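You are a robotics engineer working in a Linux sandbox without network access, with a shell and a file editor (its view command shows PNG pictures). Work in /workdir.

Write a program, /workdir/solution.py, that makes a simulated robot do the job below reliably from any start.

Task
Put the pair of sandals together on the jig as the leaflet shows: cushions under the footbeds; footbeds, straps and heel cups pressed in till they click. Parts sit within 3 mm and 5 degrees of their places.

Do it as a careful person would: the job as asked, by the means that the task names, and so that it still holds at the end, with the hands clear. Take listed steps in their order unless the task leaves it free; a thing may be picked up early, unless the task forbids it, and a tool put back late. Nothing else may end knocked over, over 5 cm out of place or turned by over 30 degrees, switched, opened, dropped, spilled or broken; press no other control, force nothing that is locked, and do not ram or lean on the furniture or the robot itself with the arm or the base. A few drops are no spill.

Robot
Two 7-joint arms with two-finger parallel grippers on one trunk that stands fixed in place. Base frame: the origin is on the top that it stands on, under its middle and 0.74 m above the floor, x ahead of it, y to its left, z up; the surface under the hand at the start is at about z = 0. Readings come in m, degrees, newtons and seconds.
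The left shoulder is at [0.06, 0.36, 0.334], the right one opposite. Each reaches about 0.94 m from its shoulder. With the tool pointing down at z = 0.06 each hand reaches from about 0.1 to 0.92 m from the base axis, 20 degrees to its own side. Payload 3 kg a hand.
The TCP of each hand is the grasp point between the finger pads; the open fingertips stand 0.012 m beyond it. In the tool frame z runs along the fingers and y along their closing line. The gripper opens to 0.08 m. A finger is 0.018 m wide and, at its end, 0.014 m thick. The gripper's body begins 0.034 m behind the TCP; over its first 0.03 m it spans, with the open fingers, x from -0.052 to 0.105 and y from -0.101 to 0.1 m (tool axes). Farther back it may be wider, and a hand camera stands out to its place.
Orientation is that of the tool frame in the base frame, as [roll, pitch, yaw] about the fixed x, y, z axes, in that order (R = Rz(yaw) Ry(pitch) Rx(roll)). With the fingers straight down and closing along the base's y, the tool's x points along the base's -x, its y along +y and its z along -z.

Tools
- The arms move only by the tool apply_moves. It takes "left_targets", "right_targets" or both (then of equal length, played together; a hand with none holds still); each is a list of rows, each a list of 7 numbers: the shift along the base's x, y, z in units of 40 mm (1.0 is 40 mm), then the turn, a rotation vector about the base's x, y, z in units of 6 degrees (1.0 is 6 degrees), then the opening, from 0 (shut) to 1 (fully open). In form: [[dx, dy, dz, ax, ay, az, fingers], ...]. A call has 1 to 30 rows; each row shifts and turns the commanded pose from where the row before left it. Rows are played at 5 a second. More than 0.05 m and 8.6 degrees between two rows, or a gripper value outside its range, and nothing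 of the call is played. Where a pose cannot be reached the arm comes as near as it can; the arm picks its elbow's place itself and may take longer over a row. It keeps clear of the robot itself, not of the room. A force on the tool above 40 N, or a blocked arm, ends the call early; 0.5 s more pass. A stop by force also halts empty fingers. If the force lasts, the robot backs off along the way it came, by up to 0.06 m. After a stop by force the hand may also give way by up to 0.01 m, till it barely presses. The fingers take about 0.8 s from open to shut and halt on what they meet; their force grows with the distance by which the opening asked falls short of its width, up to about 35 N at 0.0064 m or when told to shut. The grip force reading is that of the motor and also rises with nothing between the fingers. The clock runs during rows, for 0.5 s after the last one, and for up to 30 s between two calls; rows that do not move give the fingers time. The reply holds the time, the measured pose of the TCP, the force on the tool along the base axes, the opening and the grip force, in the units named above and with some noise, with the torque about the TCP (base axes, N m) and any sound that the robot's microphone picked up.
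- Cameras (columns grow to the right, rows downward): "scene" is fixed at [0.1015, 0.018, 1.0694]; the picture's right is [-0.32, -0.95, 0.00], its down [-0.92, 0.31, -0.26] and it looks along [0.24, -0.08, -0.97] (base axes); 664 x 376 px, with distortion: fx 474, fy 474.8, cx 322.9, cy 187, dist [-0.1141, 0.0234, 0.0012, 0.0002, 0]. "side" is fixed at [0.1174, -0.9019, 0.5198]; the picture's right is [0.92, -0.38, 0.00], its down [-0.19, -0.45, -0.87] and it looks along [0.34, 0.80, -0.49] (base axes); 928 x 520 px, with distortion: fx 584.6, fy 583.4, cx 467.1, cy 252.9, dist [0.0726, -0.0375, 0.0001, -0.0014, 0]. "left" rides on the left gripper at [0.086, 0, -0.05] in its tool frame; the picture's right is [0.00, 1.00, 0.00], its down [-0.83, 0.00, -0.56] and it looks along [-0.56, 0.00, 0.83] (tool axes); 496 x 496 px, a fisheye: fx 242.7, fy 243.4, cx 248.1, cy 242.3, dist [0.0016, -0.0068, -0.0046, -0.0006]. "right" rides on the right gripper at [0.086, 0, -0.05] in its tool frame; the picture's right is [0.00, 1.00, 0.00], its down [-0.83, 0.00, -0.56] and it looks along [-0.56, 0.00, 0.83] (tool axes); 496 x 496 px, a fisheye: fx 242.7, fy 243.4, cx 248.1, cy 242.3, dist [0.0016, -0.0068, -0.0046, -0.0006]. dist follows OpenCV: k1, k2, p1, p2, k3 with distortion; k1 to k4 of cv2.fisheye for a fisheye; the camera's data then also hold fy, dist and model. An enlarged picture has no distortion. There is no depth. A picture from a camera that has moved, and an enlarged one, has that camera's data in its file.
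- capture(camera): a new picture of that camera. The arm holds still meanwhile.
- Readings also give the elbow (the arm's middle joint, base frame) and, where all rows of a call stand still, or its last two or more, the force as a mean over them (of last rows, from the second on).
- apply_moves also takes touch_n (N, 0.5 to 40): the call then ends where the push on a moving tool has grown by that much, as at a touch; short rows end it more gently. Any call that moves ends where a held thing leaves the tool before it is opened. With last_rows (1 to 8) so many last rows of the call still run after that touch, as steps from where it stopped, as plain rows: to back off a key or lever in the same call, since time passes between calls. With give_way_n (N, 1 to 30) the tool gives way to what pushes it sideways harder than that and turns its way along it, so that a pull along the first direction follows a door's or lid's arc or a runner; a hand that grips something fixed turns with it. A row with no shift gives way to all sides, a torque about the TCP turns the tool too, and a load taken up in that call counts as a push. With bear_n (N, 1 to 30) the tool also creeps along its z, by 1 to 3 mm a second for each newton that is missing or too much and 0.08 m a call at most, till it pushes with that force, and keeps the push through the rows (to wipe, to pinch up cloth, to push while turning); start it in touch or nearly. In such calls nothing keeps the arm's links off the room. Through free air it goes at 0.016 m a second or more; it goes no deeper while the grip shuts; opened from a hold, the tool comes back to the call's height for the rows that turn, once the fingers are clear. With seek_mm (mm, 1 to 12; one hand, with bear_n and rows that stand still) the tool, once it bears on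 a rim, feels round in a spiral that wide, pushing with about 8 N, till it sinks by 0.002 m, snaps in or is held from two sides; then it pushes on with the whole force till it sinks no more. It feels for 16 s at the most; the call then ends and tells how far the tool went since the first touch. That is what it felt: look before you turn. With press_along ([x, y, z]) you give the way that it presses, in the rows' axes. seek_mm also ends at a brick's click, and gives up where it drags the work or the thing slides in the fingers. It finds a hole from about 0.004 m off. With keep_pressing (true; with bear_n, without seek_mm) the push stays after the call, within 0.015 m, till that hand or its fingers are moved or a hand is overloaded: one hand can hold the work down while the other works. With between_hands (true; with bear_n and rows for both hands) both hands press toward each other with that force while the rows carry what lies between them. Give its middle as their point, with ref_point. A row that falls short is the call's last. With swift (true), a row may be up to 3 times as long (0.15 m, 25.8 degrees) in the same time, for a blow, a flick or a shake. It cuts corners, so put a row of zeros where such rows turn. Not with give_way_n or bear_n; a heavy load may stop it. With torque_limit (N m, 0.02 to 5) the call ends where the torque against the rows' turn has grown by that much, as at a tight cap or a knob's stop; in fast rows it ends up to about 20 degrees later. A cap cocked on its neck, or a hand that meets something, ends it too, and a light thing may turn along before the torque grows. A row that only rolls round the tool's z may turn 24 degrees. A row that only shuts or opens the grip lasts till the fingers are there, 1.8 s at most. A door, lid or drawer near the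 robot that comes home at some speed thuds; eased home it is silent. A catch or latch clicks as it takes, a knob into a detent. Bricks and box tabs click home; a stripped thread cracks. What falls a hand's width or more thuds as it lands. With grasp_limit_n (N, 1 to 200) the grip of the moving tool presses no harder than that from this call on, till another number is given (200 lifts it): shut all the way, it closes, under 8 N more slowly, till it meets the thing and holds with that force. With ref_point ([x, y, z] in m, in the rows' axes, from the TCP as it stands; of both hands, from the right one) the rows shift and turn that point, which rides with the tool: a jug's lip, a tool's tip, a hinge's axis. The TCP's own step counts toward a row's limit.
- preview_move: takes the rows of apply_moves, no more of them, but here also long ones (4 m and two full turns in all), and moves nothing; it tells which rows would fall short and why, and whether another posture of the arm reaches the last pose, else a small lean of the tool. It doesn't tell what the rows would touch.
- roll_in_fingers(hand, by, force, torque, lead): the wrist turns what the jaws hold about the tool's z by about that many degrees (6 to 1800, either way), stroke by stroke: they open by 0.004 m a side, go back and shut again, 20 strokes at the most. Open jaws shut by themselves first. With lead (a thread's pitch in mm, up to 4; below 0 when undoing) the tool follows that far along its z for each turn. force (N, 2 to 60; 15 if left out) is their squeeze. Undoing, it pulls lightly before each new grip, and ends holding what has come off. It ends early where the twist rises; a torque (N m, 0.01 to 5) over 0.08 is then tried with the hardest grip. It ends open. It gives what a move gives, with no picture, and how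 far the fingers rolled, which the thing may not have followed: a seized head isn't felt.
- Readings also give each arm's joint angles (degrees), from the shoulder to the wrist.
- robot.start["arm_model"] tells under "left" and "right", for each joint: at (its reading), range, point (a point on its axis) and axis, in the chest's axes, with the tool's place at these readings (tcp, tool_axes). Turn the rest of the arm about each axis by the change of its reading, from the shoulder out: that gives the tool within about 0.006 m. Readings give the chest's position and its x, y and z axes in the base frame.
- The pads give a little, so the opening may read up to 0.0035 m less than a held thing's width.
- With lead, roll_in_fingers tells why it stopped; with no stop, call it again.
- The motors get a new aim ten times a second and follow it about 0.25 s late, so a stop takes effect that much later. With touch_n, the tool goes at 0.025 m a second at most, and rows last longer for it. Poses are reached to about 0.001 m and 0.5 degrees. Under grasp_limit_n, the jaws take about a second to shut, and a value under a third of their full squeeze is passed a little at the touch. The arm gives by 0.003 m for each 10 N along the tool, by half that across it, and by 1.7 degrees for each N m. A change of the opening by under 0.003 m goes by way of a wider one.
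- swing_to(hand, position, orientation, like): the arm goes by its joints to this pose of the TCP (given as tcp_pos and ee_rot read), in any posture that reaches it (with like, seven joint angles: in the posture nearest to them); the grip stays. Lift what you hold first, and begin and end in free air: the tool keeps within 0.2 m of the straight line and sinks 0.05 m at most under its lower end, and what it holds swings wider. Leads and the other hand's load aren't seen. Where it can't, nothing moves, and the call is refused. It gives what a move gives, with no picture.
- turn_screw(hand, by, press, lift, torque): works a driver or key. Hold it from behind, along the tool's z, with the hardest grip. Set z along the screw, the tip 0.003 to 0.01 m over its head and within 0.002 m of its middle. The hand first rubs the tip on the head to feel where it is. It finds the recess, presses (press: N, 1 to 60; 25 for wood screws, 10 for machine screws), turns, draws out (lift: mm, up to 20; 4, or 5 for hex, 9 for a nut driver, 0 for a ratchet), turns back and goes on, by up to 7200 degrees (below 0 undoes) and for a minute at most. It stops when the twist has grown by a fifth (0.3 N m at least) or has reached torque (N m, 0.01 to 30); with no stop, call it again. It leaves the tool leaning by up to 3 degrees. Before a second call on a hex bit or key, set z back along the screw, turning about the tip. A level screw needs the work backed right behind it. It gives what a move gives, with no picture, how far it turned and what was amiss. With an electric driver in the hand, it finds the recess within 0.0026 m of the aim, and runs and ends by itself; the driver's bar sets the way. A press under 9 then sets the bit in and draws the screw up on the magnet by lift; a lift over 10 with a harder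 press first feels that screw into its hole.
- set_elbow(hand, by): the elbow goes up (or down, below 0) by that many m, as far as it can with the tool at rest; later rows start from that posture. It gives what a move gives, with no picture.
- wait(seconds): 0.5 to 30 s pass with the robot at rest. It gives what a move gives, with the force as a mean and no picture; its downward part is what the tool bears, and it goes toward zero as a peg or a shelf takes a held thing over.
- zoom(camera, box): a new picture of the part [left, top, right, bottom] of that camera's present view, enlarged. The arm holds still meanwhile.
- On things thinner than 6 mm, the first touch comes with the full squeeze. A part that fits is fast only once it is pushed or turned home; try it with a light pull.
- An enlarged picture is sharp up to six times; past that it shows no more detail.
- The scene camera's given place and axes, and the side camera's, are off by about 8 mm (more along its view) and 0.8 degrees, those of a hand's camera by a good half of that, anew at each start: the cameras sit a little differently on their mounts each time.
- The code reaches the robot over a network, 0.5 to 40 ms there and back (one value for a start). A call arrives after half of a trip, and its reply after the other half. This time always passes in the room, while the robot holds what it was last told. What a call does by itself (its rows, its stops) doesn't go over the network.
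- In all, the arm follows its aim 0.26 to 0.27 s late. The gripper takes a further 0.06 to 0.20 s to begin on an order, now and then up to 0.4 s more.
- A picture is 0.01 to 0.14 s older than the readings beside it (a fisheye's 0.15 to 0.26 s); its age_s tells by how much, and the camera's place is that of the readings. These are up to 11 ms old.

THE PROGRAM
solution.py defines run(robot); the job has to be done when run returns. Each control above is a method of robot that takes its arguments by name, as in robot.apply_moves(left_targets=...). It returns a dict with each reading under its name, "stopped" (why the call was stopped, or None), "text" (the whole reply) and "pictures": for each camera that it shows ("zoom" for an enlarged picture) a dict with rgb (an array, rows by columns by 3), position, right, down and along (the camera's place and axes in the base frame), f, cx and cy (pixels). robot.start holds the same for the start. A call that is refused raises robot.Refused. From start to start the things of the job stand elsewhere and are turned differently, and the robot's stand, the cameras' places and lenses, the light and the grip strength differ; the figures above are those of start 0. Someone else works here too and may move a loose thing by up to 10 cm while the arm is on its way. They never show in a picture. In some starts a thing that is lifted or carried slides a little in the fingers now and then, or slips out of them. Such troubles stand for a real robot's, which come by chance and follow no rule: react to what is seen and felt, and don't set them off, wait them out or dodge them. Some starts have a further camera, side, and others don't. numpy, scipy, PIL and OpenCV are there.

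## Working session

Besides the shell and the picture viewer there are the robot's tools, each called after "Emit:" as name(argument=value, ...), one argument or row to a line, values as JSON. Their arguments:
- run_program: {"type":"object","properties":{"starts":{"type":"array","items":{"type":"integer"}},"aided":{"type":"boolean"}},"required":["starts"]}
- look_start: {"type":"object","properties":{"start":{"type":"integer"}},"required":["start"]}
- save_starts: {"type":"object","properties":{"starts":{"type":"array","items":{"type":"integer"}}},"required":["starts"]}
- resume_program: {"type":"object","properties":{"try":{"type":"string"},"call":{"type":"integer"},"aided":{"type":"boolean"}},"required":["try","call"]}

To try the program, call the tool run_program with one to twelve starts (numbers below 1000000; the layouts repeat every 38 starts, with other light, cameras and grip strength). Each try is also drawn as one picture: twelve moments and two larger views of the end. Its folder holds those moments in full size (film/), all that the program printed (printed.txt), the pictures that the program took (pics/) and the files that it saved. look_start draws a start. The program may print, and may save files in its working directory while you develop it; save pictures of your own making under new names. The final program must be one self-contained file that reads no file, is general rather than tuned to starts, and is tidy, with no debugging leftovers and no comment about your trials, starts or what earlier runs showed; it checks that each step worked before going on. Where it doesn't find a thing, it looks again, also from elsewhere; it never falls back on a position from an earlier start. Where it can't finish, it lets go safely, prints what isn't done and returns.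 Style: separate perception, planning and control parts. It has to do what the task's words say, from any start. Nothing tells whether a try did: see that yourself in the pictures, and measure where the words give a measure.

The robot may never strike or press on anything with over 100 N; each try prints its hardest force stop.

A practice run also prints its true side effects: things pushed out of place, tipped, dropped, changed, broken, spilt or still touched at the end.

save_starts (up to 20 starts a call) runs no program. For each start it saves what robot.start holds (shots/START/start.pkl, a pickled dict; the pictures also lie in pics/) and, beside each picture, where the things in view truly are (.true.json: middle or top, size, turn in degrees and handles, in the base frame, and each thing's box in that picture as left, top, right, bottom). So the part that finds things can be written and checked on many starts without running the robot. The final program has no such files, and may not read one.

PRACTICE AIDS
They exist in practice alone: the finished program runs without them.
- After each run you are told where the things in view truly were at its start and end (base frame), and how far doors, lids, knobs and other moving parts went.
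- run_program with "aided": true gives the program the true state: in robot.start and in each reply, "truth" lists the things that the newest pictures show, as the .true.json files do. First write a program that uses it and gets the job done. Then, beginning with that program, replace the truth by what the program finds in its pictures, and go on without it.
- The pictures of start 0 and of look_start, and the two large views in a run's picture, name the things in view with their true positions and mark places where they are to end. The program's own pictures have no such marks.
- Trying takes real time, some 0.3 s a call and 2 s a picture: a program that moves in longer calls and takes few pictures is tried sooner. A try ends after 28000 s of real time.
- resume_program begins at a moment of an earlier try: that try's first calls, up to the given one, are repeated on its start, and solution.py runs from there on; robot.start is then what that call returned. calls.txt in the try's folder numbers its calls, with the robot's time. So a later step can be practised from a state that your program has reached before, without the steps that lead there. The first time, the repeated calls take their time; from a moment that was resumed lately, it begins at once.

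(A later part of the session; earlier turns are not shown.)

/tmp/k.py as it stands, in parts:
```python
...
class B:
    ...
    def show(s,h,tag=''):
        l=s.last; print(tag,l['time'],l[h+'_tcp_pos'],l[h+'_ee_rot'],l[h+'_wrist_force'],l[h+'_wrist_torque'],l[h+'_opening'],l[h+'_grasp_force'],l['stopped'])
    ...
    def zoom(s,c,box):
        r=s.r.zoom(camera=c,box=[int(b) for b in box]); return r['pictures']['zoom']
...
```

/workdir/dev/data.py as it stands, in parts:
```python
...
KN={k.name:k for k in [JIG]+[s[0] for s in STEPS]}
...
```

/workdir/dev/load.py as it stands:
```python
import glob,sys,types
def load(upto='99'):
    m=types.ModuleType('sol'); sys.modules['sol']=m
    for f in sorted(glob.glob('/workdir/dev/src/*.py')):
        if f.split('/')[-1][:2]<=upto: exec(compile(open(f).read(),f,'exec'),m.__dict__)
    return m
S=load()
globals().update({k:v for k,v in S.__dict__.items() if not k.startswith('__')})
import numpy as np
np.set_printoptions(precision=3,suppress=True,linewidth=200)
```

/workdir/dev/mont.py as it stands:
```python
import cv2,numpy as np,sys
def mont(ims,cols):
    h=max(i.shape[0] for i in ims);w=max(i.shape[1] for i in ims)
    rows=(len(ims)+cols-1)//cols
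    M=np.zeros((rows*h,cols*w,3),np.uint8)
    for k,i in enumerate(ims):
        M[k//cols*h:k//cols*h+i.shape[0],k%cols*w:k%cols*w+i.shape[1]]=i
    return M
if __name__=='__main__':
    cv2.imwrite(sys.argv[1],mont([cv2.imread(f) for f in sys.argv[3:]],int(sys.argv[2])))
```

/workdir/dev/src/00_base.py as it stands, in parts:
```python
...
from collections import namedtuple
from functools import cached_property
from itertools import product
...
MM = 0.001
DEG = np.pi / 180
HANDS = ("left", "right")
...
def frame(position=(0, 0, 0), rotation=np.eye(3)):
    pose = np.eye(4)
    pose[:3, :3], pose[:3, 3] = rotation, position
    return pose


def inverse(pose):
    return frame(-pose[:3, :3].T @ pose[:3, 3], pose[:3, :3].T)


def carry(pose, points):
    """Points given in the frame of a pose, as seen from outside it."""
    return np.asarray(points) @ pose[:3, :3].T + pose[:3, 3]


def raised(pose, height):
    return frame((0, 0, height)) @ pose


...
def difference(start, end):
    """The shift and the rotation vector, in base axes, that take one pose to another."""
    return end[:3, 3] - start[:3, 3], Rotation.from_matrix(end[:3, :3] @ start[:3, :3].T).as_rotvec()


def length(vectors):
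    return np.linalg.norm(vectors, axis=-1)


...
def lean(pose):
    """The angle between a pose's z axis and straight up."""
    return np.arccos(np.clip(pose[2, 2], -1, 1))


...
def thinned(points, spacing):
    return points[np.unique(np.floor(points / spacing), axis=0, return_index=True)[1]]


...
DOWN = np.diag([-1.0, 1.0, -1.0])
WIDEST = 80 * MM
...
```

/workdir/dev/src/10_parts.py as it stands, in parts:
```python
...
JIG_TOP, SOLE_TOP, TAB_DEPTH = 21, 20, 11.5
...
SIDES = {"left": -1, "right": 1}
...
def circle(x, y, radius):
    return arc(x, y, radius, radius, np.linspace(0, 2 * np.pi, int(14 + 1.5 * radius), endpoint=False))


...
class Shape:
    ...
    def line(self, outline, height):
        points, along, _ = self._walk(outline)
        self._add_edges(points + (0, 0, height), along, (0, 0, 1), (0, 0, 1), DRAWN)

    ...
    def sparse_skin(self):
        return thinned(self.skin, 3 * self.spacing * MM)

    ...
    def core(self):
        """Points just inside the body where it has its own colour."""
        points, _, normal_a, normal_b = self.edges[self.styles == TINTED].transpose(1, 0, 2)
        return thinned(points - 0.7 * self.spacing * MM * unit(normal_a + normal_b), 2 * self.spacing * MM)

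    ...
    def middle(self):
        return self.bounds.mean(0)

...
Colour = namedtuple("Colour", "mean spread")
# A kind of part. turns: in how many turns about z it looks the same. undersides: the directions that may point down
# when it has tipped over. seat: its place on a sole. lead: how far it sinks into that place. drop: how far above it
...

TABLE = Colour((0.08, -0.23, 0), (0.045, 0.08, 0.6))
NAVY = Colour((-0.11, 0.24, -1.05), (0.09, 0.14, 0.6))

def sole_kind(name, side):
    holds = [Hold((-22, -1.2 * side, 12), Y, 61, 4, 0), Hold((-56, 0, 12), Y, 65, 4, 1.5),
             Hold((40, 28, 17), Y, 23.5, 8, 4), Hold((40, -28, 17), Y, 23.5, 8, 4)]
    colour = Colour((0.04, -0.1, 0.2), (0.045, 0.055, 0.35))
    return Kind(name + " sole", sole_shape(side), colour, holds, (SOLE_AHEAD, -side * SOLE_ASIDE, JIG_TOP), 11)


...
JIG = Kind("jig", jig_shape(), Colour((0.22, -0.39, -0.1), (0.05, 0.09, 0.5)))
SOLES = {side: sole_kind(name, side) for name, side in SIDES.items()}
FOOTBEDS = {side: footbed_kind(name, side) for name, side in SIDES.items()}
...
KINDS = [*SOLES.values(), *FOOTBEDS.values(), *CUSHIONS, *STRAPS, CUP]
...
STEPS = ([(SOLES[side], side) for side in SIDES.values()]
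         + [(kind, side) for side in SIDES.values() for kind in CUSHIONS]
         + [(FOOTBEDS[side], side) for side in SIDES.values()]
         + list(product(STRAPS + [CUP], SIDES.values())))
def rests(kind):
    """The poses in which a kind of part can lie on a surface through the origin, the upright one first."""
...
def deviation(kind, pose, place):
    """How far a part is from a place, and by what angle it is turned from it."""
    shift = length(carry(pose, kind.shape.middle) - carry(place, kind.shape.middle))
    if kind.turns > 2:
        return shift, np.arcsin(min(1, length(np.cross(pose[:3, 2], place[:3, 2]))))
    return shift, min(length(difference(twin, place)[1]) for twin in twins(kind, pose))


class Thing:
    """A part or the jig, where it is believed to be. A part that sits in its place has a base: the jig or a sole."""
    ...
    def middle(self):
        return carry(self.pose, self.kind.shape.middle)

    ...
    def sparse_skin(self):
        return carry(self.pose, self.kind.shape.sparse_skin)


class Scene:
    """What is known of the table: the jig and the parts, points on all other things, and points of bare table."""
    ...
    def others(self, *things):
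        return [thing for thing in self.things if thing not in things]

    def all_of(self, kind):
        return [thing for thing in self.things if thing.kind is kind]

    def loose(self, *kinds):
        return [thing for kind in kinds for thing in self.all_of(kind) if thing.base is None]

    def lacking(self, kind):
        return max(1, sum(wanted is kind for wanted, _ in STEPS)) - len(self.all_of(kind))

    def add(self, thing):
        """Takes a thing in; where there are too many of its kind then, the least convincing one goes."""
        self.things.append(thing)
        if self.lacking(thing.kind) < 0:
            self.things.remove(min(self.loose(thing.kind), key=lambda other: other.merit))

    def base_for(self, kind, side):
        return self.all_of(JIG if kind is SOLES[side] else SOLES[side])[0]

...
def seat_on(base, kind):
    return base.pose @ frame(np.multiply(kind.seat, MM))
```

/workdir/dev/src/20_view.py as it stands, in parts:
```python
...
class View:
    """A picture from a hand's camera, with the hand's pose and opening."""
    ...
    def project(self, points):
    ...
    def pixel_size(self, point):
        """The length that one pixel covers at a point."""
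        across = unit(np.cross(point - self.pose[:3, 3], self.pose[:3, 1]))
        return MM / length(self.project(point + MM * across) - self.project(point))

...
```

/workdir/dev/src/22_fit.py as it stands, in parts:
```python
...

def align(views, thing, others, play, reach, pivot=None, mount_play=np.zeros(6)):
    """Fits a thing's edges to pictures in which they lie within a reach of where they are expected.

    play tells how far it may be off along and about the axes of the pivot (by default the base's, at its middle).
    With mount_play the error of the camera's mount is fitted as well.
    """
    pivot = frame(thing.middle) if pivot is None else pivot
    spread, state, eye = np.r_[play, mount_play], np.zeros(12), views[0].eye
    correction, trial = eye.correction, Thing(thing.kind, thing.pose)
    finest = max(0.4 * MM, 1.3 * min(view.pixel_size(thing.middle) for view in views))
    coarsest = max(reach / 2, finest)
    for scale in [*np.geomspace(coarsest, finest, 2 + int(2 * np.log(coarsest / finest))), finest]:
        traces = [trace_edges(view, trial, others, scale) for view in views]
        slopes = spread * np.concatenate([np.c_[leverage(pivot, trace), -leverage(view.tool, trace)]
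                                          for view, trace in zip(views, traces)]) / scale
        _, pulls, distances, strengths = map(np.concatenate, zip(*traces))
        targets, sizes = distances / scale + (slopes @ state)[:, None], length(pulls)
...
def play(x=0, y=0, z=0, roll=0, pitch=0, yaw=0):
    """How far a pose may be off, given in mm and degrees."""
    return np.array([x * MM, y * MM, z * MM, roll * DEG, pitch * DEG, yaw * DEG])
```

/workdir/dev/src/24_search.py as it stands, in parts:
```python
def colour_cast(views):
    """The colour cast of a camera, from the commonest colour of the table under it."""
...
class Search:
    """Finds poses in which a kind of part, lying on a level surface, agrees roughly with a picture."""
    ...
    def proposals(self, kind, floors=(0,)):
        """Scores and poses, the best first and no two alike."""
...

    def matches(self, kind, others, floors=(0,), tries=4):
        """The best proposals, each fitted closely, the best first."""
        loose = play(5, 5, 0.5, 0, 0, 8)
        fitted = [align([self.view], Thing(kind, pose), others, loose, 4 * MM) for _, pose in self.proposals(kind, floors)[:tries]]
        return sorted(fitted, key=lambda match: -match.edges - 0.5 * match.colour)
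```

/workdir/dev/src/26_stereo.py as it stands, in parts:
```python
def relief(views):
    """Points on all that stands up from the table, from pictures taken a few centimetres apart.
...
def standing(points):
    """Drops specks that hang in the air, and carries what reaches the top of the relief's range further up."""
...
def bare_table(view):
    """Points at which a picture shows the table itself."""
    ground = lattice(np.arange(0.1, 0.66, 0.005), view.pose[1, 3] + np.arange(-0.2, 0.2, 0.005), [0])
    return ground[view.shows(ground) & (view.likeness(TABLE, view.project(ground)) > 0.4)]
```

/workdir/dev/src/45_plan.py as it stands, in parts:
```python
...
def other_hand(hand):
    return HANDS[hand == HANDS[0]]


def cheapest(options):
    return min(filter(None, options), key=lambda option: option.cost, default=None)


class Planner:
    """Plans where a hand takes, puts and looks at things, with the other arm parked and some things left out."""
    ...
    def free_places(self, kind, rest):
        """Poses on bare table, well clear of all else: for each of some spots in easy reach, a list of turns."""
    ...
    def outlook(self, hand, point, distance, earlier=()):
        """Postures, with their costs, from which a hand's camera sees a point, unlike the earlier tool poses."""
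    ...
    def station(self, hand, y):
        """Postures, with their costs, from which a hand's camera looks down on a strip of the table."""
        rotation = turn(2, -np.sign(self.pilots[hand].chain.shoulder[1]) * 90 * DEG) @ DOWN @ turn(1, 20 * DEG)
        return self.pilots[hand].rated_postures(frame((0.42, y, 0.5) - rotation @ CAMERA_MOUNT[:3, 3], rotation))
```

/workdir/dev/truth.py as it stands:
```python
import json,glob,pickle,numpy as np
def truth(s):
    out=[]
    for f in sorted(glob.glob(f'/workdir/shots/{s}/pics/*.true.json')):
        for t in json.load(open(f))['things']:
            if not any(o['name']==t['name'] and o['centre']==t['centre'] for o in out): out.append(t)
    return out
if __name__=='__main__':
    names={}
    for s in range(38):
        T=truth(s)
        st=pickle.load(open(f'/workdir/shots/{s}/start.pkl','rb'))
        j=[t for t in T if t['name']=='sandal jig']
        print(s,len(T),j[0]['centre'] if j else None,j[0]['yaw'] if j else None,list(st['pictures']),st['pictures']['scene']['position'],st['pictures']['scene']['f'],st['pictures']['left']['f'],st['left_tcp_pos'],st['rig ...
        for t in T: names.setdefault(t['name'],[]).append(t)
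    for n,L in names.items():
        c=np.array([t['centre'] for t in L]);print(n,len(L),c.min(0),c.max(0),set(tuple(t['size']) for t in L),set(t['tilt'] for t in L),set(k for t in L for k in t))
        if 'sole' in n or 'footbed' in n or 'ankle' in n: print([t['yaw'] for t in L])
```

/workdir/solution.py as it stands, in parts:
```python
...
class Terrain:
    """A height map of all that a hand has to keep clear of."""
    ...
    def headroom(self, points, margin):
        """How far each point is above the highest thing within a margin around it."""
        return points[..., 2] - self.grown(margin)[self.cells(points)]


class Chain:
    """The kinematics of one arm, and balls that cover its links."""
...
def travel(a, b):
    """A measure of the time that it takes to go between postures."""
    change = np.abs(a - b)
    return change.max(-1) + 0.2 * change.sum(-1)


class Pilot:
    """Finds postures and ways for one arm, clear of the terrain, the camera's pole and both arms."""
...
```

```bash
cd /workdir/dev; cat > src/60_control.py <<'E'
# ======================================================================================================================
# Control
# ======================================================================================================================


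class Setback(Exception):
    """A step didn't go as planned."""


class Body:
    """The robot, its latest readings and the sounds that it has heard."""

    def __init__(self, robot):
        self.robot, self.readings, self.sounds, self.rested = robot, robot.start, [], True

    def call(self, control, **arguments):
        """Runs a control that gives readings, and tells why it was stopped, if it was."""
        try:
            self.readings = getattr(self.robot, control)(**arguments)
        except self.robot.Refused as refusal:
            raise Setback(f"the robot refused a move ({refusal})") from refusal
        self.sounds += [line for line in self.readings["text"].splitlines() if line.startswith("heard")]
        self.rested = control == "wait"
        return self.readings["stopped"]

    def rest(self):
        """Lets the arms come to rest, so that a picture, which is a little older than the readings, agrees with them."""
        if not self.rested:
            self.call("wait", seconds=0.5)

    def heard(self, sound):
        return sum(line.count(sound) for line in self.sounds)


class Arm:
    """One arm with its gripper and its camera."""
    ROW_SHIFT, ROW_TURN = 40 * MM, 6 * DEG

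    def __init__(self, body, hand):
        start = body.robot.start
        self.body, self.hand, self.eye = body, hand, Eye()
        self.chain = Chain(start["arm_model"][hand], start["chest position"])
        self.finder = View(start["pictures"][hand], self.eye, self.tool, self.opening)
        self.fingers = 1.0

    def reading(self, name):
        return self.body.readings[f"{self.hand}_{name}"]

    @property
    def tool(self):
        return frame(self.reading("tcp_pos"), Rotation.from_euler("xyz", self.reading("ee_rot"), degrees=True).as_matrix())

    @property
    def posture(self):
        return np.radians(self.reading("joint angles")) * self.chain.signs

    @property
    def opening(self):
        return self.reading("opening")

    def rows(self, shift, spin, count, **options):
        row = [*(shift / count / self.ROW_SHIFT).tolist(), *(spin / count / self.ROW_TURN).tolist(), self.fingers]
        return self.body.call("apply_moves", **{f"{self.hand}_targets": [row] * count}, **options)

    def move(self, target, step=25 * MM, **options):
        """Goes straight to a pose, by so much a row."""
        shift, spin = difference(self.tool, target)
        count = int(max(length(shift) / step, length(spin) / self.ROW_TURN)) + 1
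        return self.rows(shift, spin, min(count, 30), **options)

    def settle(self, target, tolerance):
        """Corrects what a move has left over, till the tool is within a tolerance of a pose."""
        for _ in range(5):
            shift, spin = difference(self.tool, target)
            if length(shift * (1, 1, 0.7)) < tolerance and length(spin) < 0.5 * DEG:
                return
            self.rows(0.8 * shift, 0.8 * spin, 1 + int(length(shift) / 0.02 + length(spin) / self.ROW_TURN))
        if length(difference(self.tool, target)[0]) > 2.5 * MM:
            raise Setback("the arm falls short of a pose")

    def swing(self, posture):
        tool = self.chain.tool(posture)
        angles = Rotation.from_matrix(tool[:3, :3]).as_euler("xyz", degrees=True)
        return self.body.call("swing_to", hand=self.hand, position=tool[:3, 3].tolist(), orientation=angles.tolist(),
                              like=np.degrees(posture * self.chain.signs).tolist())

    def grip(self, opening):
        if abs(opening / WIDEST - self.fingers) > 0.01:
            self.fingers = float(np.clip(opening / WIDEST, 0, 1))
            self.rows(np.zeros(3), np.zeros(3), 1)

    def bear_down(self, force, rows, **options):
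        return self.rows(np.zeros(3), np.zeros(3), rows, bear_n=force, press_along=[0, 0, -1], **options)

    def shows(self, points):
        self.finder.tool, self.finder.opening = self.tool, self.opening
        return self.finder.shows(points)

    def view(self, thing=None, margin=10 * MM):
        """A new picture, enlarged on a thing and a margin around it if one is given."""
        self.body.rest()
        box = np.r_[0, 0, self.finder.size]
        if thing is not None and self.shows(thing.sparse_skin).any():
            points = thing.sparse_skin[self.shows(thing.sparse_skin)]
            pixels = self.finder.project(np.concatenate([points + margin * way for way in (X, -X, Y, -Y, Z, -Z)]))
            box = np.r_[np.maximum(pixels.min(0) - 6, 0), np.minimum(pixels.max(0) + 6, self.finder.size)]
        if length(box[2:] - box[:2]) > 400:
            picture = self.body.robot.capture(camera=self.hand)["pictures"][self.hand]
        else:
            picture = self.body.robot.zoom(camera=self.hand, box=box.astype(int).tolist())["pictures"]["zoom"]
        return View(picture, self.eye, self.tool, self.opening)


# What a hand holds: the part, the hold that it has on it, and the part's pose in the tool frame.
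Load = namedtuple("Load", "part hold pose")


class Mover:
    """Moves one arm at a time along planned ways, with the other one parked, and keeps track of what it holds."""

    def __init__(self, robot, scene):
        self.body, self.scene = Body(robot), scene
        self.arms = {hand: Arm(self.body, hand) for hand in HANDS}
        self.chains = {hand: arm.chain for hand, arm in self.arms.items()}
        self.arm, self.load, self.random = self.arms[HANDS[0]], None, np.random.default_rng(0)

    def planner(self, *left_out):
        return Planner(self.chains, self.scene, *left_out)

    def take_turn(self, hand):
        if hand != self.arm.hand:
            self.park()
            self.arm = self.arms[hand]

    def park(self):
        if travel(self.arm.posture, PARKED) > 0.3:
            self.go(PARKED[None], np.zeros(1))

    def go(self, postures, costs):
        """Swings to the best of some postures that there is a way to."""
        arm, other = self.arm, self.arms[other_hand(self.arm.hand)]
        held = [self.load.part] if self.load else []
        pilot = Pilot(arm.chain, Terrain(self.scene.points(*held)), other.chain, other.posture)
        skin = carry(self.load.pose, held[0].kind.shape.sparse_skin) if held else np.zeros((0, 3))
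        costs, direct = costs + 0.25 * travel(postures, arm.posture), True
        for _ in range(4 if len(postures) else 0):
            end = postures[costs.argmin()]
            way = pilot.way(arm.posture, end, skin, self.random, direct)
            try:
                stopped = next(filter(None, map(arm.swing, way or ())), None)
            except Setback:
                way, stopped, direct = None, None, False
            self.check_load()
            if stopped:
                raise Setback(f"a swing ended early ({stopped})")
            if way:
                return
            costs = costs + 0.7 * (travel(postures, end) < 1)
        raise Setback("there is no way to a pose")

    def rise(self, height):
        self.arm.move(raised(self.arm.tool, height))
        self.check_load()

    def check_load(self):
        """Brings the held part's pose up to date, and notices if it has left the fingers."""
        if self.load:
            part, hold, pose = self.load
            part.pose = self.arm.tool @ pose
            if self.arm.opening < 0.4 * hold.width * MM - MM or "left the" in (self.body.readings["stopped"] or ""):
                self.load = None
                raise Lost(part, "slipped out of the fingers")


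class Lost(Setback):
    """A part isn't where it was believed to be."""

    def __init__(self, part, how):
        super().__init__(f"the {part.kind.name} {how}")
        self.part = part


E
cat > src/70_scout.py <<'E'
# ======================================================================================================================
# The job
# ======================================================================================================================


def merit(match):
    """How convincing a match is, or nothing where it doesn't show the part."""
    return match.edges + 0.5 * match.colour if match.edges > 0.5 and match.colour > 0.55 and match.sight > 0.4 else 0


class Scout:
    """Takes the cameras around and keeps the scene up to date with what they show."""
    STRIPS = (-0.2, -0.4, 0.0, -0.6, 0.2, -0.8, 0.4, -1.0, 0.6, 0.8, 1.0)
    AROUND_JIG = 0.55

    def __init__(self, mover, scene):
        self.mover, self.scene = mover, scene
        self.outlooks = []

    def go_to_strip(self, y):
        hand = "left" if y > 0.05 else "right"
        self.mover.take_turn(hand)
        self.mover.arm.grip(WIDEST)
        self.mover.go(*self.mover.planner().station(hand, y))
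        return (-0.04, y - 0.14, 0), (0.76, y + 0.14, 0)

    def go_to_outlook(self, point, distance, hands=HANDS):
        """Brings a camera to bear on a point, from another side than the last times."""
        planner = self.mover.planner()
        for hand in sorted(hands, key=lambda name: name != self.mover.arm.hand):
            postures, costs = planner.outlook(hand, point, distance, self.outlooks[-4:])
            if len(postures):
                self.mover.take_turn(hand)
                self.mover.arm.grip(WIDEST)
                self.mover.go(postures, costs)
                self.outlooks.append(self.mover.arm.tool)
                return
        raise Setback("no camera can be brought to a place")

    def strips(self):
        """The strips of the table that are worth a look: all of them till the jig is found, then those around it."""
        for jig in self.scene.all_of(JIG):
            return sorted(y for y in self.STRIPS if abs(y - jig.middle[1]) < self.AROUND_JIG)
        return self.STRIPS

    def get_bearings(self):
        """Finds the jig, learns how the cameras sit, maps all that stands around and finds the parts."""
        taken = {}
        while ahead := [y for y in self.strips() if y not in taken]:
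            area, arm = self.go_to_strip(ahead[0]), self.mover.arm
            views = taken[ahead[0]] = [arm.view()]
            arm.eye.cast = colour_cast([first for first, *_ in taken.values() if first.eye is arm.eye])
            if self.scene.lacking(JIG):
                self.discover(views[0], [JIG], *area, loose=play(8, 8, 8, 0, 0, 8))
            for shift in ((-0.04, 0, 0), (0.04, -0.04 * np.sign(ahead[0] - arm.chain.shoulder[1]), 0)):
                arm.move(frame(shift) @ arm.tool)
                views.append(arm.view())
        if self.scene.lacking(JIG):
            raise Setback("the jig wasn't found")
        self.map_obstacles(taken.values())
        for hand in HANDS:
            self.calibrate(hand)
        self.map_obstacles(taken.values())
        self.survey(KINDS)

    def map_obstacles(self, groups):
        points = standing(np.concatenate([relief(views) for views in groups]))
        for chain in self.mover.chains.values():
            points = points[(length((points - chain.shoulder)[:, :2]) > 0.12) | (points[:, 2] < 0.06)]
        self.scene.obstacles = points
        self.scene.bare = np.concatenate([bare_table(views[0]) for views in groups])
        for thing in self.scene.things:
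            self.account_for(thing)

    def account_for(self, thing):
        """Takes a thing's own points out of the obstacles."""
        scene, skin = self.scene, thing.skin
        near = cKDTree(skin[:, :2]).query(scene.obstacles[:, :2], distance_upper_bound=16 * MM)[0] < np.inf
        scene.obstacles = scene.obstacles[~near | (scene.obstacles[:, 2] > skin[:, 2].max() + 0.04)]
        scene.bare = np.concatenate([scene.bare, thinned(skin * (1, 1, 0), 4 * MM)])

    def calibrate(self, hand):
        """Learns how a camera sits on its hand, from pictures of the jig from several sides."""
        jig, views = self.scene.all_of(JIG)[0], []
        for distance in (0.3, 0.27, 0.36, 0.27, 0.3):
            self.go_to_outlook(jig.middle, distance, [hand])
            views.append(self.mover.arm.view(jig))
        match = align(views, jig, [], play(10, 10, 0.3, 0, 0, 3), 14 * MM, mount_play=play(6, 6, 6, 0.7, 0.7, 0.7))
        if match.edges < 0.4:
            raise Setback("the jig's pictures don't agree with each other")
        jig.pose = match.pose

    def survey(self, kinds):
        """Looks for parts all around the jig, and from lower down and other sides if some are still missing."""
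        for y in self.strips():
            area = self.go_to_strip(y)
            self.discover(self.mover.arm.view(), kinds, *area)
        for y, x in product(self.strips(), (0.12, 0.4, 0.62)):
            missing = [kind for kind in kinds if self.scene.lacking(kind)]
            if missing:
                with suppress(Setback):
                    self.search_near(np.array([x, y, 0]), missing)

    def search_near(self, point, kinds, floors=(0,)):
        self.go_to_outlook(point, 0.3)
        self.discover(self.mover.arm.view(), kinds, point - 0.18, point + 0.18, floors)

    def discover(self, view, kinds, low, high, floors=(0,), loose=play(5, 5, 0.5, 0, 0, 8)):
        """Searches an area of a picture for things not yet known, and checks each find in an enlarged picture."""
        search = Search(view, low, high)
        for kind in kinds:
            tried = []
            for score, pose in search.proposals(kind, floors):
                guess = Thing(kind, pose)
                if score < 0.55 or len(tried) == 3 or any(length(guess.middle - place) < 0.03 for place in tried):
                    continue
                if self.has_room(guess):
                    tried.append(guess.middle)
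                    self.examine(guess, floors, loose)

    def has_room(self, thing):
        known = Terrain(np.concatenate([np.zeros((0, 3))] + [other.skin for other in self.scene.things]))
        return (known.headroom(carry(thing.pose, thing.kind.shape.core), 2 * MM) < -MM).mean() < 0.2

    def examine(self, guess, floors, loose):
        search = Search(self.mover.arm.view(guess, 20 * MM), guess.middle, guess.middle)
        rivals = next((pair.values() for pair in (SOLES, FOOTBEDS) if guess.kind in pair.values()), [guess.kind])
        found = [Thing(kind, match.pose, merit(match) - 0.05 * (lean(match.pose) > 0.5)) for kind in rivals
                 for match in search.matches(kind, self.scene.things, floors, loose) if merit(match)]
        best = max(filter(self.has_room, found), key=lambda thing: thing.merit, default=None)
        if best:
            best.pose[2, 3] *= best.kind is not JIG
            self.scene.add(best)
            if best in self.scene.things:
                self.account_for(best)

    def track(self, thing, loose=play(4, 4, 0.5, 0, 0, 6), reach=5 * MM):
        """Measures a thing anew in an enlarged picture; tells whether it was seen there."""
        match = align([self.mover.arm.view(thing)], thing, self.scene.others(thing), loose, reach)
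        if match.edges < 0.42:
            return False
        self.scene.move(thing, match.pose)
        return True

    def glance(self):
        """Checks that the loose parts near the hand still lie where they did, and finds those that don't."""
        view = self.mover.arm.view()
        for part in self.scene.loose(*KINDS):
            if length(part.middle - view.tool[:3, 3]) < 0.25 and not (self.mover.load and part is self.mover.load.part):
                match = align([view], part, self.scene.others(part), play(3, 3, 0, 0, 0, 4), 3 * MM)
                if match.sight > 0.6 and match.edges < 0.35 and not self.track(part):
                    self.scene.things.remove(part)
                    self.discover(view, [part.kind], part.middle - 0.14, part.middle + 0.14)

    def find_again(self, part):
        """Searches around the place where a part was lost, from one side after the other."""
        self.scene.things = self.scene.others(part)
        floors = MM * np.array([0, JIG_TOP, JIG_TOP + SOLE_TOP, JIG_TOP + SOLE_TOP + 8])
        for _ in range(3):
            if self.scene.lacking(part.kind):
                self.search_near(part.middle * (1, 1, 0), [part.kind], floors)

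    def measure_load(self, loose, reach):
        """Measures how the held part sits in the fingers."""
        mover = self.mover
        mover.body.rest()
        mover.check_load()
        part = mover.load.part
        view = mover.arm.view(part)
        match = align([view], part, self.scene.others(part), loose, reach, view.tool)
        if match.edges < 0.35:
            raise Setback(f"the {part.kind.name} can't be made out in the fingers")
        part.pose = match.pose
        mover.load = mover.load._replace(pose=inverse(view.tool) @ match.pose)


E
cat > src/80_job.py <<'E'
class Job:
    """Goes through the leaflet's steps, checking each and trying again where one goes wrong."""
    TRIES = 9
    IN_FINGERS = play(3, 0.7, 3, 1, 6, 2)

    def __init__(self, robot):
        self.scene = Scene()
        self.mover = Mover(robot, self.scene)
        self.scout = Scout(self.mover, self.scene)
        self.done, self.failed = [], []

    def work(self):
        self.mover.take_turn(HANDS[1])
        self.mover.park()
        self.scout.get_bearings()
        for kind, side in STEPS:
            self.step(kind, side)
            self.done.append((kind, side))

    def step(self, kind, side):
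        trouble = None
        for _ in range(self.TRIES):
            try:
                if trouble:
                    self.recover(trouble)
                trouble = None
                if self.mount(kind, side):
                    return
            except Setback as setback:
                print(f"{kind.name}: {setback}")
                trouble = setback
        raise Setback(f"the {kind.name} couldn't be put in")

    def recover(self, trouble):
        if self.mover.load:
            self.put_aside()
        if isinstance(trouble, Lost):
            self.scout.find_again(trouble.part)

    def mount(self, kind, side):
        """Brings a part into its seat, or else to a place from which that is easier; tells whether it sits."""
        if not self.scene.loose(kind):
            self.scout.survey([kind])
        base, parts = self.scene.base_for(kind, side), self.scene.loose(kind)
        planners = [self.mover.planner(part) for part in parts]
        for plan in (Planner.to_seat, Planner.relay):
            transfer = cheapest(plan(planner, part, seat_on(base, kind), self.failed) for planner, part in zip(planners, parts))
            if transfer:
                self.failed.append(transfer)
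                self.pick(transfer)
                if plan is Planner.relay:
                    self.set_down(transfer.goal)
                    return False
                self.insert(base, transfer.goal)
                return True
        raise Setback("none was found that a hand can take")

    def pick(self, transfer):
        mover, part, width = self.mover, transfer.part, transfer.hold.width * MM
        in_hand = inverse(transfer.pick.tool) @ part.pose
        mover.take_turn(transfer.hand)
        arm = mover.arm
        mover.go(transfer.pick.postures, transfer.pick.costs)
        arm.grip(transfer.pick.opening)
        if not self.scout.track(part):
            self.failed.pop()
            raise Lost(part, "isn't where it was")
        self.scout.glance()
        room = mover.planner(part).room(part.pose @ inverse(in_hand), width, leeway=0.7 * MM)
        if room is None:
            raise Setback("there is no room for the hand")
        arm.grip(room[0])
        try:
            arm.settle(raised(part.pose @ inverse(in_hand), transfer.pick.lift), 1.5 * MM)
            arm.move(raised(part.pose @ inverse(in_hand), 20 * MM), 12 * MM)
            if not self.scout.track(part, reach=3 * MM):
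                raise Lost(part, "isn't where it was")
            if arm.move(part.pose @ inverse(in_hand), 5 * MM, touch_n=6) and length(difference(arm.tool @ in_hand, part.pose)[0]) > 2.5 * MM:
                raise Setback("the hand met something on its way down")
            arm.settle(part.pose @ inverse(in_hand), 0.7 * MM)
            arm.grip(0)
            if not -4.5 * MM < arm.opening - width < 3 * MM:
                raise Lost(part, "isn't between the fingers as it should be")
        except Setback:
            arm.grip(room[0])
            mover.rise(transfer.pick.lift + transfer.pick.tool[2, 3] - arm.tool[2, 3])
            raise
        in_hand[[0, 2], 3] = (inverse(arm.tool) @ part.pose)[[0, 2], 3]
        mover.load = Load(part, transfer.hold, in_hand)
        mover.rise(transfer.pick.lift)
        self.scout.measure_load(self.IN_FINGERS, 4 * MM)

    def hover(self, goal):
        """Carries the held part to above a goal; gives the hand's stop there."""
        mover = self.mover
        part, hold, in_hand = mover.load
        stop = mover.planner(part).stop(mover.arm.hand, raised(goal, 2 * MM) @ inverse(in_hand), Thing(part.kind, goal), hold.width * MM)
        if stop is None:
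            raise Setback("as it sits in the fingers it can't be put down there")
        mover.go(stop.postures, stop.costs)
        self.scout.measure_load(self.IN_FINGERS, 5 * MM)
        return stop

    def insert(self, base, goal):
        mover, arm, part = self.mover, self.mover.arm, self.mover.load.part
        kind = part.kind
        on_base = inverse(base.pose) @ goal
        stop = self.hover(goal)

        def tool_at(height):
            return raised(base.pose @ on_base, height) @ inverse(mover.load.pose)

        self.scout.track(base, play(2, 2, 0.5, 0, 0, 1.5), 3 * MM)
        over_rim, clicks = (kind.lead - kind.drop + 5) * MM, mover.body.heard("snap")
        arm.settle(tool_at(stop.lift), 2 * MM)
        for attempt in range(4):
            arm.move(tool_at(over_rim), 12 * MM)
            self.scout.measure_load(self.IN_FINGERS, 3 * MM)
            self.scout.track(base, play(0.7, 0.7, 0.3, 0, 0, 0.4), 1.5 * MM)
            arm.settle(tool_at(over_rim - 2 * MM), 0.45 * MM)
            arm.move(tool_at(-4 * MM), 2 * MM, touch_n=5)
            if attempt and arm.tool[2, 3] - tool_at(0)[2, 3] > 2 * MM and mover.body.heard("snap") == clicks:
                arm.bear_down(12, 10, seek_mm=4)
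            sunk = arm.tool[2, 3] - tool_at(0)[2, 3] < (0.7 if kind.drop else 2) * MM
            if sunk and kind.clicks and mover.body.heard("snap") == clicks:
                arm.bear_down(14, 8)
            if mover.body.heard("snap") > clicks or (sunk and not kind.clicks):
                break
            mover.check_load()
        else:
            mover.rise(stop.lift)
            raise Setback("it doesn't go into its place")
        self.release(stop)
        seat = raised(base.pose @ on_base, -kind.drop * MM)
        part.pose = seat
        if not self.scout.track(part, play(2, 2, 2, 2, 2, 2), 3 * MM):
            raise Lost(part, "isn't in its place")
        shift, angle = deviation(kind, part.pose, seat)
        if shift > 2.5 * MM or angle > 4 * DEG:
            raise Setback("it doesn't sit right")
        part.base = base

    def release(self, stop):
        self.mover.check_load()
        self.mover.load = None
        self.mover.arm.grip(stop.opening)
        self.mover.rise(stop.lift)

    def set_down(self, goal):
        mover, arm, part = self.mover, self.mover.arm, self.mover.load.part
        stop = self.hover(goal)
        arm.move(raised(goal, 10 * MM) @ inverse(mover.load.pose), 12 * MM)
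        self.scout.measure_load(self.IN_FINGERS, 3 * MM)
        arm.move(raised(goal, -4 * MM) @ inverse(mover.load.pose), 2 * MM, touch_n=4)
        self.release(stop)
        part.pose = raised(part.pose, -part.skin[:, 2].min())
        if not self.scout.track(part):
            raise Lost(part, "didn't stay where it was put")

    def put_aside(self):
        """Lays the held part on a free place of the table."""
        part, hold, in_hand = self.mover.load
        planner = self.mover.planner(part)
        for rest in rests(part.kind):
            for goals in planner.free_places(part.kind, rest):
                stops = [planner.stop(self.mover.arm.hand, raised(goal, 2 * MM) @ inverse(in_hand), Thing(part.kind, goal),
                                      hold.width * MM) for goal in goals]
                if any(stops):
                    return self.set_down(raised(cheapest(stops).tool, -2 * MM) @ in_hand)
        raise Setback(f"there is no free place for the {part.kind.name}")

    def wind_up(self):
        """Lets go of what is still held, takes the hand clear and tells what isn't done."""
        with suppress(Setback):
            if self.mover.load:
                self.put_aside()
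        with suppress(Setback):
            self.mover.park()
        names = {side: name for name, side in SIDES.items()}
        left_over = [f"{kind.name} ({names[side]} sandal)" for kind, side in STEPS[len(self.done):]]
        print("Not done: " + ", ".join(left_over) if left_over else "Both sandals are together.")


def run(robot):
    job = Job(robot)
    try:
        job.work()
    except Setback as setback:
        print(f"Giving up: {setback}")
    job.wind_up()
E
python - <<'E'
s=open('src/00_base.py').read()
s=s.replace("from functools","from contextlib import suppress\nfrom dataclasses import dataclass\nfrom functools")
open('src/00_base.py','w').write(s)
s=open('src/10_parts.py').read()
a=s.index("# A kind of part. turns"); b=s.index("TABLE = Colour")
s=s[:a]+s[b:]
s=s.replace('''

def sole_kind(''','''

@dataclass(eq=False)
class Kind:
    """A kind of part, with its lengths in mm."""
    name: str
    shape: Shape
    colour: Colour
    holds: list = ()
    seat: tuple = ()        # its place on the jig or the sole
    lead: float = 0         # how far it sinks into that place
    turns: int = 1          # in how many turns about z it looks the same
    undersides: list = ()   # the directions that may point down when it has tipped over
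    drop: float = 0         # how far above its place the fingers have to let go
    clicks: bool = False    # whether it latches there


def sole_kind(''')
open('src/10_parts.py','w').write(s)
s=open('src/24_search.py').read()
s=s[:s.index("    def matches(")]+'''    def matches(self, kind, others, floors, loose):
        """The best few proposals, each fitted closely."""
        return [align([self.view], Thing(kind, pose), others, loose, 5 * MM) for _, pose in self.proposals(kind, floors)[:6]]
'''
open('src/24_search.py','w').write(s)
s=open('src/22_fit.py').read()
s=s.replace("def align(views, thing, others, play, reach","def align(views, thing, others, loose, reach").replace("    play tells how","    loose tells how")
s=s.replace("    spread, state, eye = np.r_[play, mount_play], np.zeros(12), views[0].eye\n","    spread, state, eye = np.r_[loose, mount_play], np.zeros(12), views[0].eye\n    spread[5] *= thing.kind.turns <= 2\n")
open('src/22_fit.py','w').write(s)
E
cat > hooks.py <<'E'


# ---- development hooks (not part of the final program) ----
import os, pickle, time, traceback, json
np.set_printoptions(precision=2,suppress=True,linewidth=220)
_LOG=open('dev.txt','w',buffering=1); _N=[0]; _J=[None]; _TRUTH=[None]; _T0=time.time()
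def _log(*a):
    t=_J[0].mover.body.readings['time'] if _J[0] else 0
    print(f'{t:7.1f}',*a,file=_LOG)
def _e(a,b):
    s,r=difference(b,a); return np.r_[s/MM,r/DEG].round(1)
def _overlay(v,t,others,text):
    im=v.rgb[...,::-1].copy()
    for p,c in ((t[0],None),):
        tr=_trace(v,p,others,max(.5*MM,1.3*v.pixel_size(p.middle)))
        met=(tr.strengths*np.exp(-.5*(tr.distances/max(.8*MM,1.3*v.pixel_size(p.middle)))**2)).max(1,initial=0)
        for u,m in zip(v.project(tr.points),met): cv2.circle(im,tuple(int(round(a)) for a in u),1,(0,255,0) if m>.35 else (0,0,255),-1)
    cv2.putText(im,text,(3,14),0,.45,(0,0,0),3);cv2.putText(im,text,(3,14),0,.45,(0,255,255),1)
    return im
_trace=trace_edges; _align=align
def _true(kind,pose):
    if not _TRUTH[0]: return ''
    m=Thing(kind,pose).middle; L=[t for t in _TRUTH[0] if t['name'].replace('sandal ','')==kind.name]
    if not L: return ''
    t=min(L,key=lambda t:length(m-t['centre'])); per=360/kind.turns
    dy=(np.degrees(np.arctan2(pose[1,0],pose[0,0]))-t['yaw']-(90 if kind is JIG else 0)+per/2)%per-per/2
    return f"TRUE-err {((m-t['centre'])/MM).round(1)} yaw {dy*(kind.turns<3):.1f} tilt {lean(pose)/DEG:.1f}/{t['tilt']}"
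def align(views,thing,others,loose,reach,pivot=None,**k):
    import sys
    who=sys._getframe(1).f_code.co_name; corr=views[0].eye.correction
    m=_align(views,thing,others,loose,reach,pivot,**k)
    if who in('matches','<listcomp>','<genexpr>','glance'): return m
    _N[0]+=1; v=views[0]
    _log(f'  #{_N[0]} {who} {thing.kind.name} e{m.edges:.2f} c{m.colour:.2f} s{m.sight:.2f} d',_e(m.pose,thing.pose),_true(thing.kind,m.pose), _e(v.eye.correction,np.eye(4)) if k else '')
    os.makedirs('fits',exist_ok=True)
    try: cv2.imwrite(f'fits/{_N[0]}.jpg',_overlay(v,[Thing(thing.kind,m.pose)],others,f'{_N[0]} {who} {thing.kind.name} {m.edges:.2f}'),[1,85])
    except Exception as e: _log('overlay',e)
    pickle.dump(dict(who=who,views=[x.no for x in views],corr=corr,cast=v.eye.cast,kind=thing.kind.name,pose=thing.pose,others=[(o.kind.name,o.pose) for o in others],loose=loose,reach=reach,pivot=pivot,out=tuple(m),truth=_TRUTH[0]),open('fits.pkl','ab'))
    return m
_view=Arm.view; _V=[0]
def _v(self,*a,**k):
    v=_view(self,*a,**k); _V[0]+=1; v.no=_V[0]
    d={k:x for k,x in v.__dict__.items() if k not in('eye','rgb')}; d['jpg']=cv2.imencode('.jpg',v.rgb[...,::-1],[1,96,cv2.IMWRITE_JPEG_SAMPLING_FACTOR,cv2.IMWRITE_JPEG_SAMPLING_FACTOR_444])[1]; d['hand']=self.hand; d['corr']=v.eye.correction; d['cast']=v.eye.cast; d['time']=self.body.readings['time']
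    pickle.dump(d,open('views.pkl','ab')); return v
Arm.view=_v
def _wrap(cls,name,fmt=lambda *a,**k:'',post=None):
    f=getattr(cls,name,None)
    if f is None: return
    def g(self,*a,**k):
        _log(name,fmt(*a,**k))
        try: r=f(self,*a,**k)
        except Setback as s:
            if not hasattr(s,'seen'): s.seen=1; _log('SETBACK in',name,':',s)
            raise
        if post: post(self,r)
        return r
    setattr(cls,name,g)
def _dump(tag):
    j=_J[0]; sc=j.scene
    pickle.dump(dict(things=[(t.kind.name,t.pose,t.merit,None if t.base is None else sc.things.index(t.base)) for t in sc.things],obstacles=sc.obstacles.astype(np.float16),bare=sc.bare.astype(np.float16),eyes={h:(a.eye.correction,a.eye.cast) for h,a in j.mover.arms.items()},model=_START['arm_model'],chest=_START['chest position']),open(f'scene_{tag}.pkl','wb'))
def _post_bear(self,r):
    for t in self.scene.things: _log('   found',t.kind.name,t.middle.round(3),round(t.merit,2),'lean',round(lean(t.pose)/DEG))
    _dump('0')
_wrap(Scout,'get_bearings',post=_post_bear)
for _n in ('survey','find_again','search_near','calibrate'): _wrap(Scout,_n)
_wrap(Job,'step',lambda k,s:f'======== {k.name} {s} real {time.time()-_T0:.0f} cpu {time.process_time():.0f}')
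_wrap(Job,'pick',lambda t:f'{t.hand} {t.part.kind.name} at {t.part.middle.round(3)} hold {t.hold.point} tilt {lean(t.pick.tool@frame(rotation=DOWN))/DEG:.0f} cost {t.cost:.1f} lift {t.pick.lift:.3f}')
for _n in ('insert','set_down','put_aside','release','wind_up','press_home','inspect'): _wrap(Job,_n)
_call=Body.call
def _c(self,control,**k):
    try: r=_call(self,control,**k)
    except Setback as s: _log('    REFUSED',control,k.get('position'),np.round(k.get('like',0)),s); raise
    R=self.readings; extra=[x for x in R['text'].split('\n') if not x.startswith(('left_','left joints','right_','right joints','chest','time','stopped','truth'))]
    h=_J[0].mover.arm.hand
    if control!='wait' or r or extra:
        rows=k.get(h+'_targets'); d=f"{len(rows)}x {(np.sum(rows,0)[:3]*40).round(1)} f{rows[-1][6]*80:.0f}" if rows else ''
        _log('   ',control[:5],d,{a:b for a,b in k.items() if a.endswith(('_n','_mm'))} or '',R[h+'_tcp_pos'],'F',R[h+'_wrist_force'],'op',R[h+'_opening'],(r or '')[:110],[e[:110] for e in extra] or '',np.round(R[h+'_joint angles']) if control=='swing_to' else '')
    return r
Body.call=_c
_run=run
def run(robot):
    global _START
    _START=robot.start
    class Proxy:
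        def __getattr__(self,n):
            f=getattr(robot,n)
            if n in('start','Refused'): return f
            def g(**k):
                r=f(**k)
                if 'truth' in r: _TRUTH[0]=r['truth']
                return r
            return g
    init=Job.__init__
    def _i(self,r): init(self,r); _J[0]=self
    Job.__init__=_i
    try: _run(Proxy())
    except Exception: traceback.print_exc(file=_LOG); print(traceback.format_exc()[-900:])
    _dump('end'); _log('END real',round(time.time()-_T0),'cpu',round(time.process_time()))
E
cat > build.sh <<'E'
#!/bin/bash
cd /workdir/dev; cat src/*.py > ../solution.py; if [ "$1" != final ]; then cat hooks.py $1 >> ../solution.py; fi; python -m pyflakes ../solution.py 2>/dev/null | head; python -m py_compile ../solution.py; wc -l ../solution.py
E
chmod +x build.sh; ./build.sh; df -h /workdir | tail -1
```

```text
1841 ../solution.py
/dev/vda        252G  2.2G   80G   3% /
```

Emit:
run_program(
  starts=[11,3],
  aided=true,
)

```text
start 11: the program ran to its end; ended at 111 s after 109 calls; force stops 0; side effects: none; picture: runs/019_start11/film.png
truly, at the start (base frame, m): sandal jig middle [0.335, -0.14, 0.016], turned -90.0 degrees; left sandal sole middle [0.313, 0.03, 0.014], turned 1.0 degrees; heel cushion middle [0.31, 0.235, 0.005], turned 11.0 degrees; ball cushion middle [0.432, 0.254, 0.005], turned 76.0 degrees; right sandal sole middle [0.352, -0.315, 0.014], turned 4.0 degrees; heel cushion middle [0.57, -0.496, 0.005], turned 147.0 degrees; ball cushion middle [0.323, -0.517, 0.005], turned 136.0 degrees; left footbed middle [0.267, 0.148, 0.004], turned -8.0 degrees; toe strap middle [0.504, 0.166, 0.022], turned 101.0 degrees; instep strap middle [0.454, 0.083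, 0.028], turned -12.0 degrees; ankle strap middle [0.495, -0.014, 0.032], turned -5.0 degrees; heel cup middle [0.414, 0.172, 0.026], turned 31.0 degrees; right footbed middle [0.328, -0.43, 0.004], turned 2.0 degrees; toe strap middle [0.129, -0.157, 0.022], turned 5.0 degrees; instep strap middle [0.588, -0.413, 0.028], turned -16.0 degrees; ankle strap middle [0.492, -0.136, 0.032], turned 27.0 degrees
truly, at the end (base frame, m): sandal jig middle [0.335, -0.14, 0.016], turned -90.0 degrees; left sandal sole middle [0.313, 0.03, 0.014], turned 1.0 degrees; heel cushion middle [0.31, 0.235, 0.005], turned 11.0 degrees; ball cushion middle [0.432, 0.254, 0.005], turned 76.0 degrees; right sandal sole middle [0.352, -0.315, 0.014], turned 4.0 degrees; heel cushion middle [0.57, -0.496, 0.005], turned 147.0 degrees; ball cushion middle [0.323, -0.517, 0.005], turned 136.0 degrees; left footbed middle [0.267, 0.148, 0.004], turned -8.0 degrees; toe strap middle [0.504, 0.166, 0.022], turned 101.0 degrees; instep strap middle [0.454, 0.083, 0.028], turned -12.0 degrees; ankle strap middle [0.495, -0.014, 0.032], turned -5.0 degrees; heel cup middle [0.414, 0.172, 0.026], turned 31.0 degrees; right footbed middle [0.328, -0.43, 0.004], turned 2.0 degrees; toe strap middle [0.129, -0.157, 0.022], turned 5.0 degrees; instep strap middle [0.588, -0.413, 0.028], turned -16.0 degrees; ankle strap middle [0.492, -0.136, 0.032], turned 27.0 degrees
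Giving up: the jig wasn't found
Not done: left sole (left sandal), right sole (right sandal), heel cushion (left sandal), ball cushion (left sandal), heel cushion (right sandal), ball cushion (right sandal), left footbed (left sandal), right footbed (right sandal), toe strap (left sandal), toe strap (right sandal), instep strap (left sandal), instep strap (right sandal), ankle strap (left sandal), ankle strap (right sandal), heel cup (left sandal), heel cup (right sandal)

start 3: the program ran to its end; ended at 112 s after 108 calls; force stops 0; side effects: none; picture: runs/019_start3/film.png
truly, at the start (base frame, m): sandal jig middle [0.335, 0.01, 0.016], turned -90.0 degrees; left sandal sole middle [0.326, 0.189, 0.014], turned -2.0 degrees; heel cushion middle [0.56, 0.335, 0.005], turned 90.0 degrees; ball cushion middle [0.06, 0.145, 0.005], turned -5.0 degrees; right sandal sole middle [0.322, -0.161, 0.014], turned 1.0 degrees; heel cushion middle [0.473, -0.363, 0.005], turned 51.0 degrees; ball cushion middle [0.413, -0.352, 0.005], turned 71.0 degrees; left footbed middle [0.325, 0.282, 0.004], turned 0.0 degrees; toe strap middle [0.141, 0.212, 0.022], turned -26.0 degrees; instep strap middle [0.345, 0.366, 0.028], turned -44.0 degrees; ankle strap middle [0.491, 0.129, 0.032], turned 7.0 degrees; heel cup middle [0.498, 0.372, 0.026], turned -79.0 degrees; right footbed middle [0.39, -0.267, 0.004], turned 1.0 degrees; toe strap middle [0.557, -0.242, 0.022], turned 74.0 degrees; instep strap middle [0.483, -0.095, 0.028], turned 174.0 degrees; ankle strap middle [0.495, 0.006, 0.032], turned 15.0 degrees
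truly, at the end (base frame, m): sandal jig middle [0.335, 0.01, 0.016], turned -90.0 degrees; left sandal sole middle [0.326, 0.189, 0.014], turned -2.0 degrees; heel cushion middle [0.56, 0.335, 0.005], turned 90.0 degrees; ball cushion middle [0.06, 0.145, 0.005], turned -5.0 degrees; right sandal sole middle [0.322, -0.161, 0.014], turned 1.0 degrees; heel cushion middle [0.473, -0.363, 0.005], turned 51.0 degrees; ball cushion middle [0.413, -0.352, 0.005], turned 71.0 degrees; left footbed middle [0.325, 0.282, 0.004], turned 0.0 degrees; toe strap middle [0.141, 0.212, 0.022], turned -26.0 degrees; instep strap middle [0.345, 0.366, 0.028], turned -44.0 degrees; ankle strap middle [0.491, 0.129, 0.032], turned 7.0 degrees; heel cup middle [0.498, 0.372, 0.026], turned -79.0 degrees; right footbed middle [0.39, -0.267, 0.004], turned 1.0 degrees; toe strap middle [0.557, -0.242, 0.022], turned 74.0 degrees; instep strap middle [0.483, -0.095, 0.028], turned 174.0 degrees; ankle strap middle [0.495, 0.006, 0.032], turned 15.0 degrees
Giving up: the jig wasn't found
Not done: left sole (left sandal), right sole (right sandal), heel cushion (left sandal), ball cushion (left sandal), heel cushion (right sandal), ball cushion (right sandal), left footbed (left sandal), right footbed (right sandal), toe strap (left sandal), toe strap (right sandal), instep strap (left sandal), instep strap (right sandal), ankle strap (left sandal), ankle strap (right sandal), heel cup (left sandal), heel cup (right sandal)
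```

```bash
cd /workdir/dev; wc -l src/* hooks.py; cat > rp.py <<'E'
from data import *
from mont import mont
import glob
def stream(f):
    out=[]
    with open(f,'rb') as h:
        try:
            while 1: out.append(pickle.load(h))
        except EOFError: return out
def rdir(r): return sorted(glob.glob(f'/workdir/runs/{r}' if '_' in str(r) else f'/workdir/runs/*_start{r}'))[-1]
class Views:
    def __init__(s,r): s.D=stream(rdir(r)+'/views.pkl')
    def __len__(s): return len(s.D)
    def __getitem__(s,no):
        d=dict(s.D[no-1]); v=View.__new__(View); v.__dict__.update(d); v.rgb=cv2.imdecode(d['jpg'],1)[...,::-1].copy(); v.eye=Eye(); v.eye.correction=d['corr']; v.eye.cast=d['cast']; return v
def fits(r): return [None]+stream(rdir(r)+'/fits.pkl')
def scene(r,tag='0'):
    d=pickle.load(open(rdir(r)+f'/scene_{tag}.pkl','rb')); sc=Scene(); sc.things=[Thing(KN[n],p,m) for n,p,m,b in d['things']]
    for t,x in zip(sc.things,d['things']): t.base=None if x[3] is None else sc.things[x[3]]
    sc.obstacles=d['obstacles'].astype(float); sc.bare=d['bare'].astype(float)
    return {h:Chain(d['model'][h],d['chest']) for h in HANDS},sc
E
python - <<'E'
from rp import *
V=Views(11); print(len(V))
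v=V[2]; print(v.distortion); g=np.array([.335,-.14,.016])
for m in Search(v,g,g).matches(JIG,[],(0,),play(8,8,8,0,0,8)): print(m.pose[:3,3],m[1:])
E
```

```text
  141 src/00_base.py
  346 src/10_parts.py
  109 src/20_view.py
   83 src/22_fit.py
   87 src/24_search.py
   50 src/26_stereo.py
  221 src/40_kin.py
  158 src/45_plan.py
  182 src/60_control.py
  176 src/70_scout.py
  190 src/80_job.py
   98 hooks.py
 1841 total
35
None
[ 0.331 -0.142 -0.009] (np.float64(0.858755177442702), np.float32(0.97973186), 1.0)
[ 0.331 -0.142 -0.01 ] (np.float64(0.34000967875346316), np.float32(0.96423495), 1.0)
```

```bash
cd /workdir/dev; cat > ed.py <<'E'
def ed(f,*pairs):
    p='/workdir/dev/src/'+f if not f.startswith('/') else f; s=open(p).read()
    for a,b in zip(pairs[::2],pairs[1::2]):
        assert s.count(a)==1,(s.count(a),a); s=s.replace(a,b)
    open(p,'w').write(s)
def between(f,a,b,new):
    p='/workdir/dev/src/'+f; s=open(p).read(); i=s.index(a); j=s.index(b,i+1) if b else len(s)
    open(p,'w').write(s[:i]+new+s[j:])
E
python - <<'E'
from ed import *
ed('70_scout.py','''        return (known.headroom(carry(thing.pose, thing.kind.shape.core), 2 * MM) < -MM).mean() < 0.2''','''        core = carry(thing.pose, thing.kind.shape.core)
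        return (known.headroom(core, 2 * MM) < np.minimum(core[:, 2], -MM)).mean() < 0.2''')
E
./build.sh
```

```text
1842 ../solution.py
```

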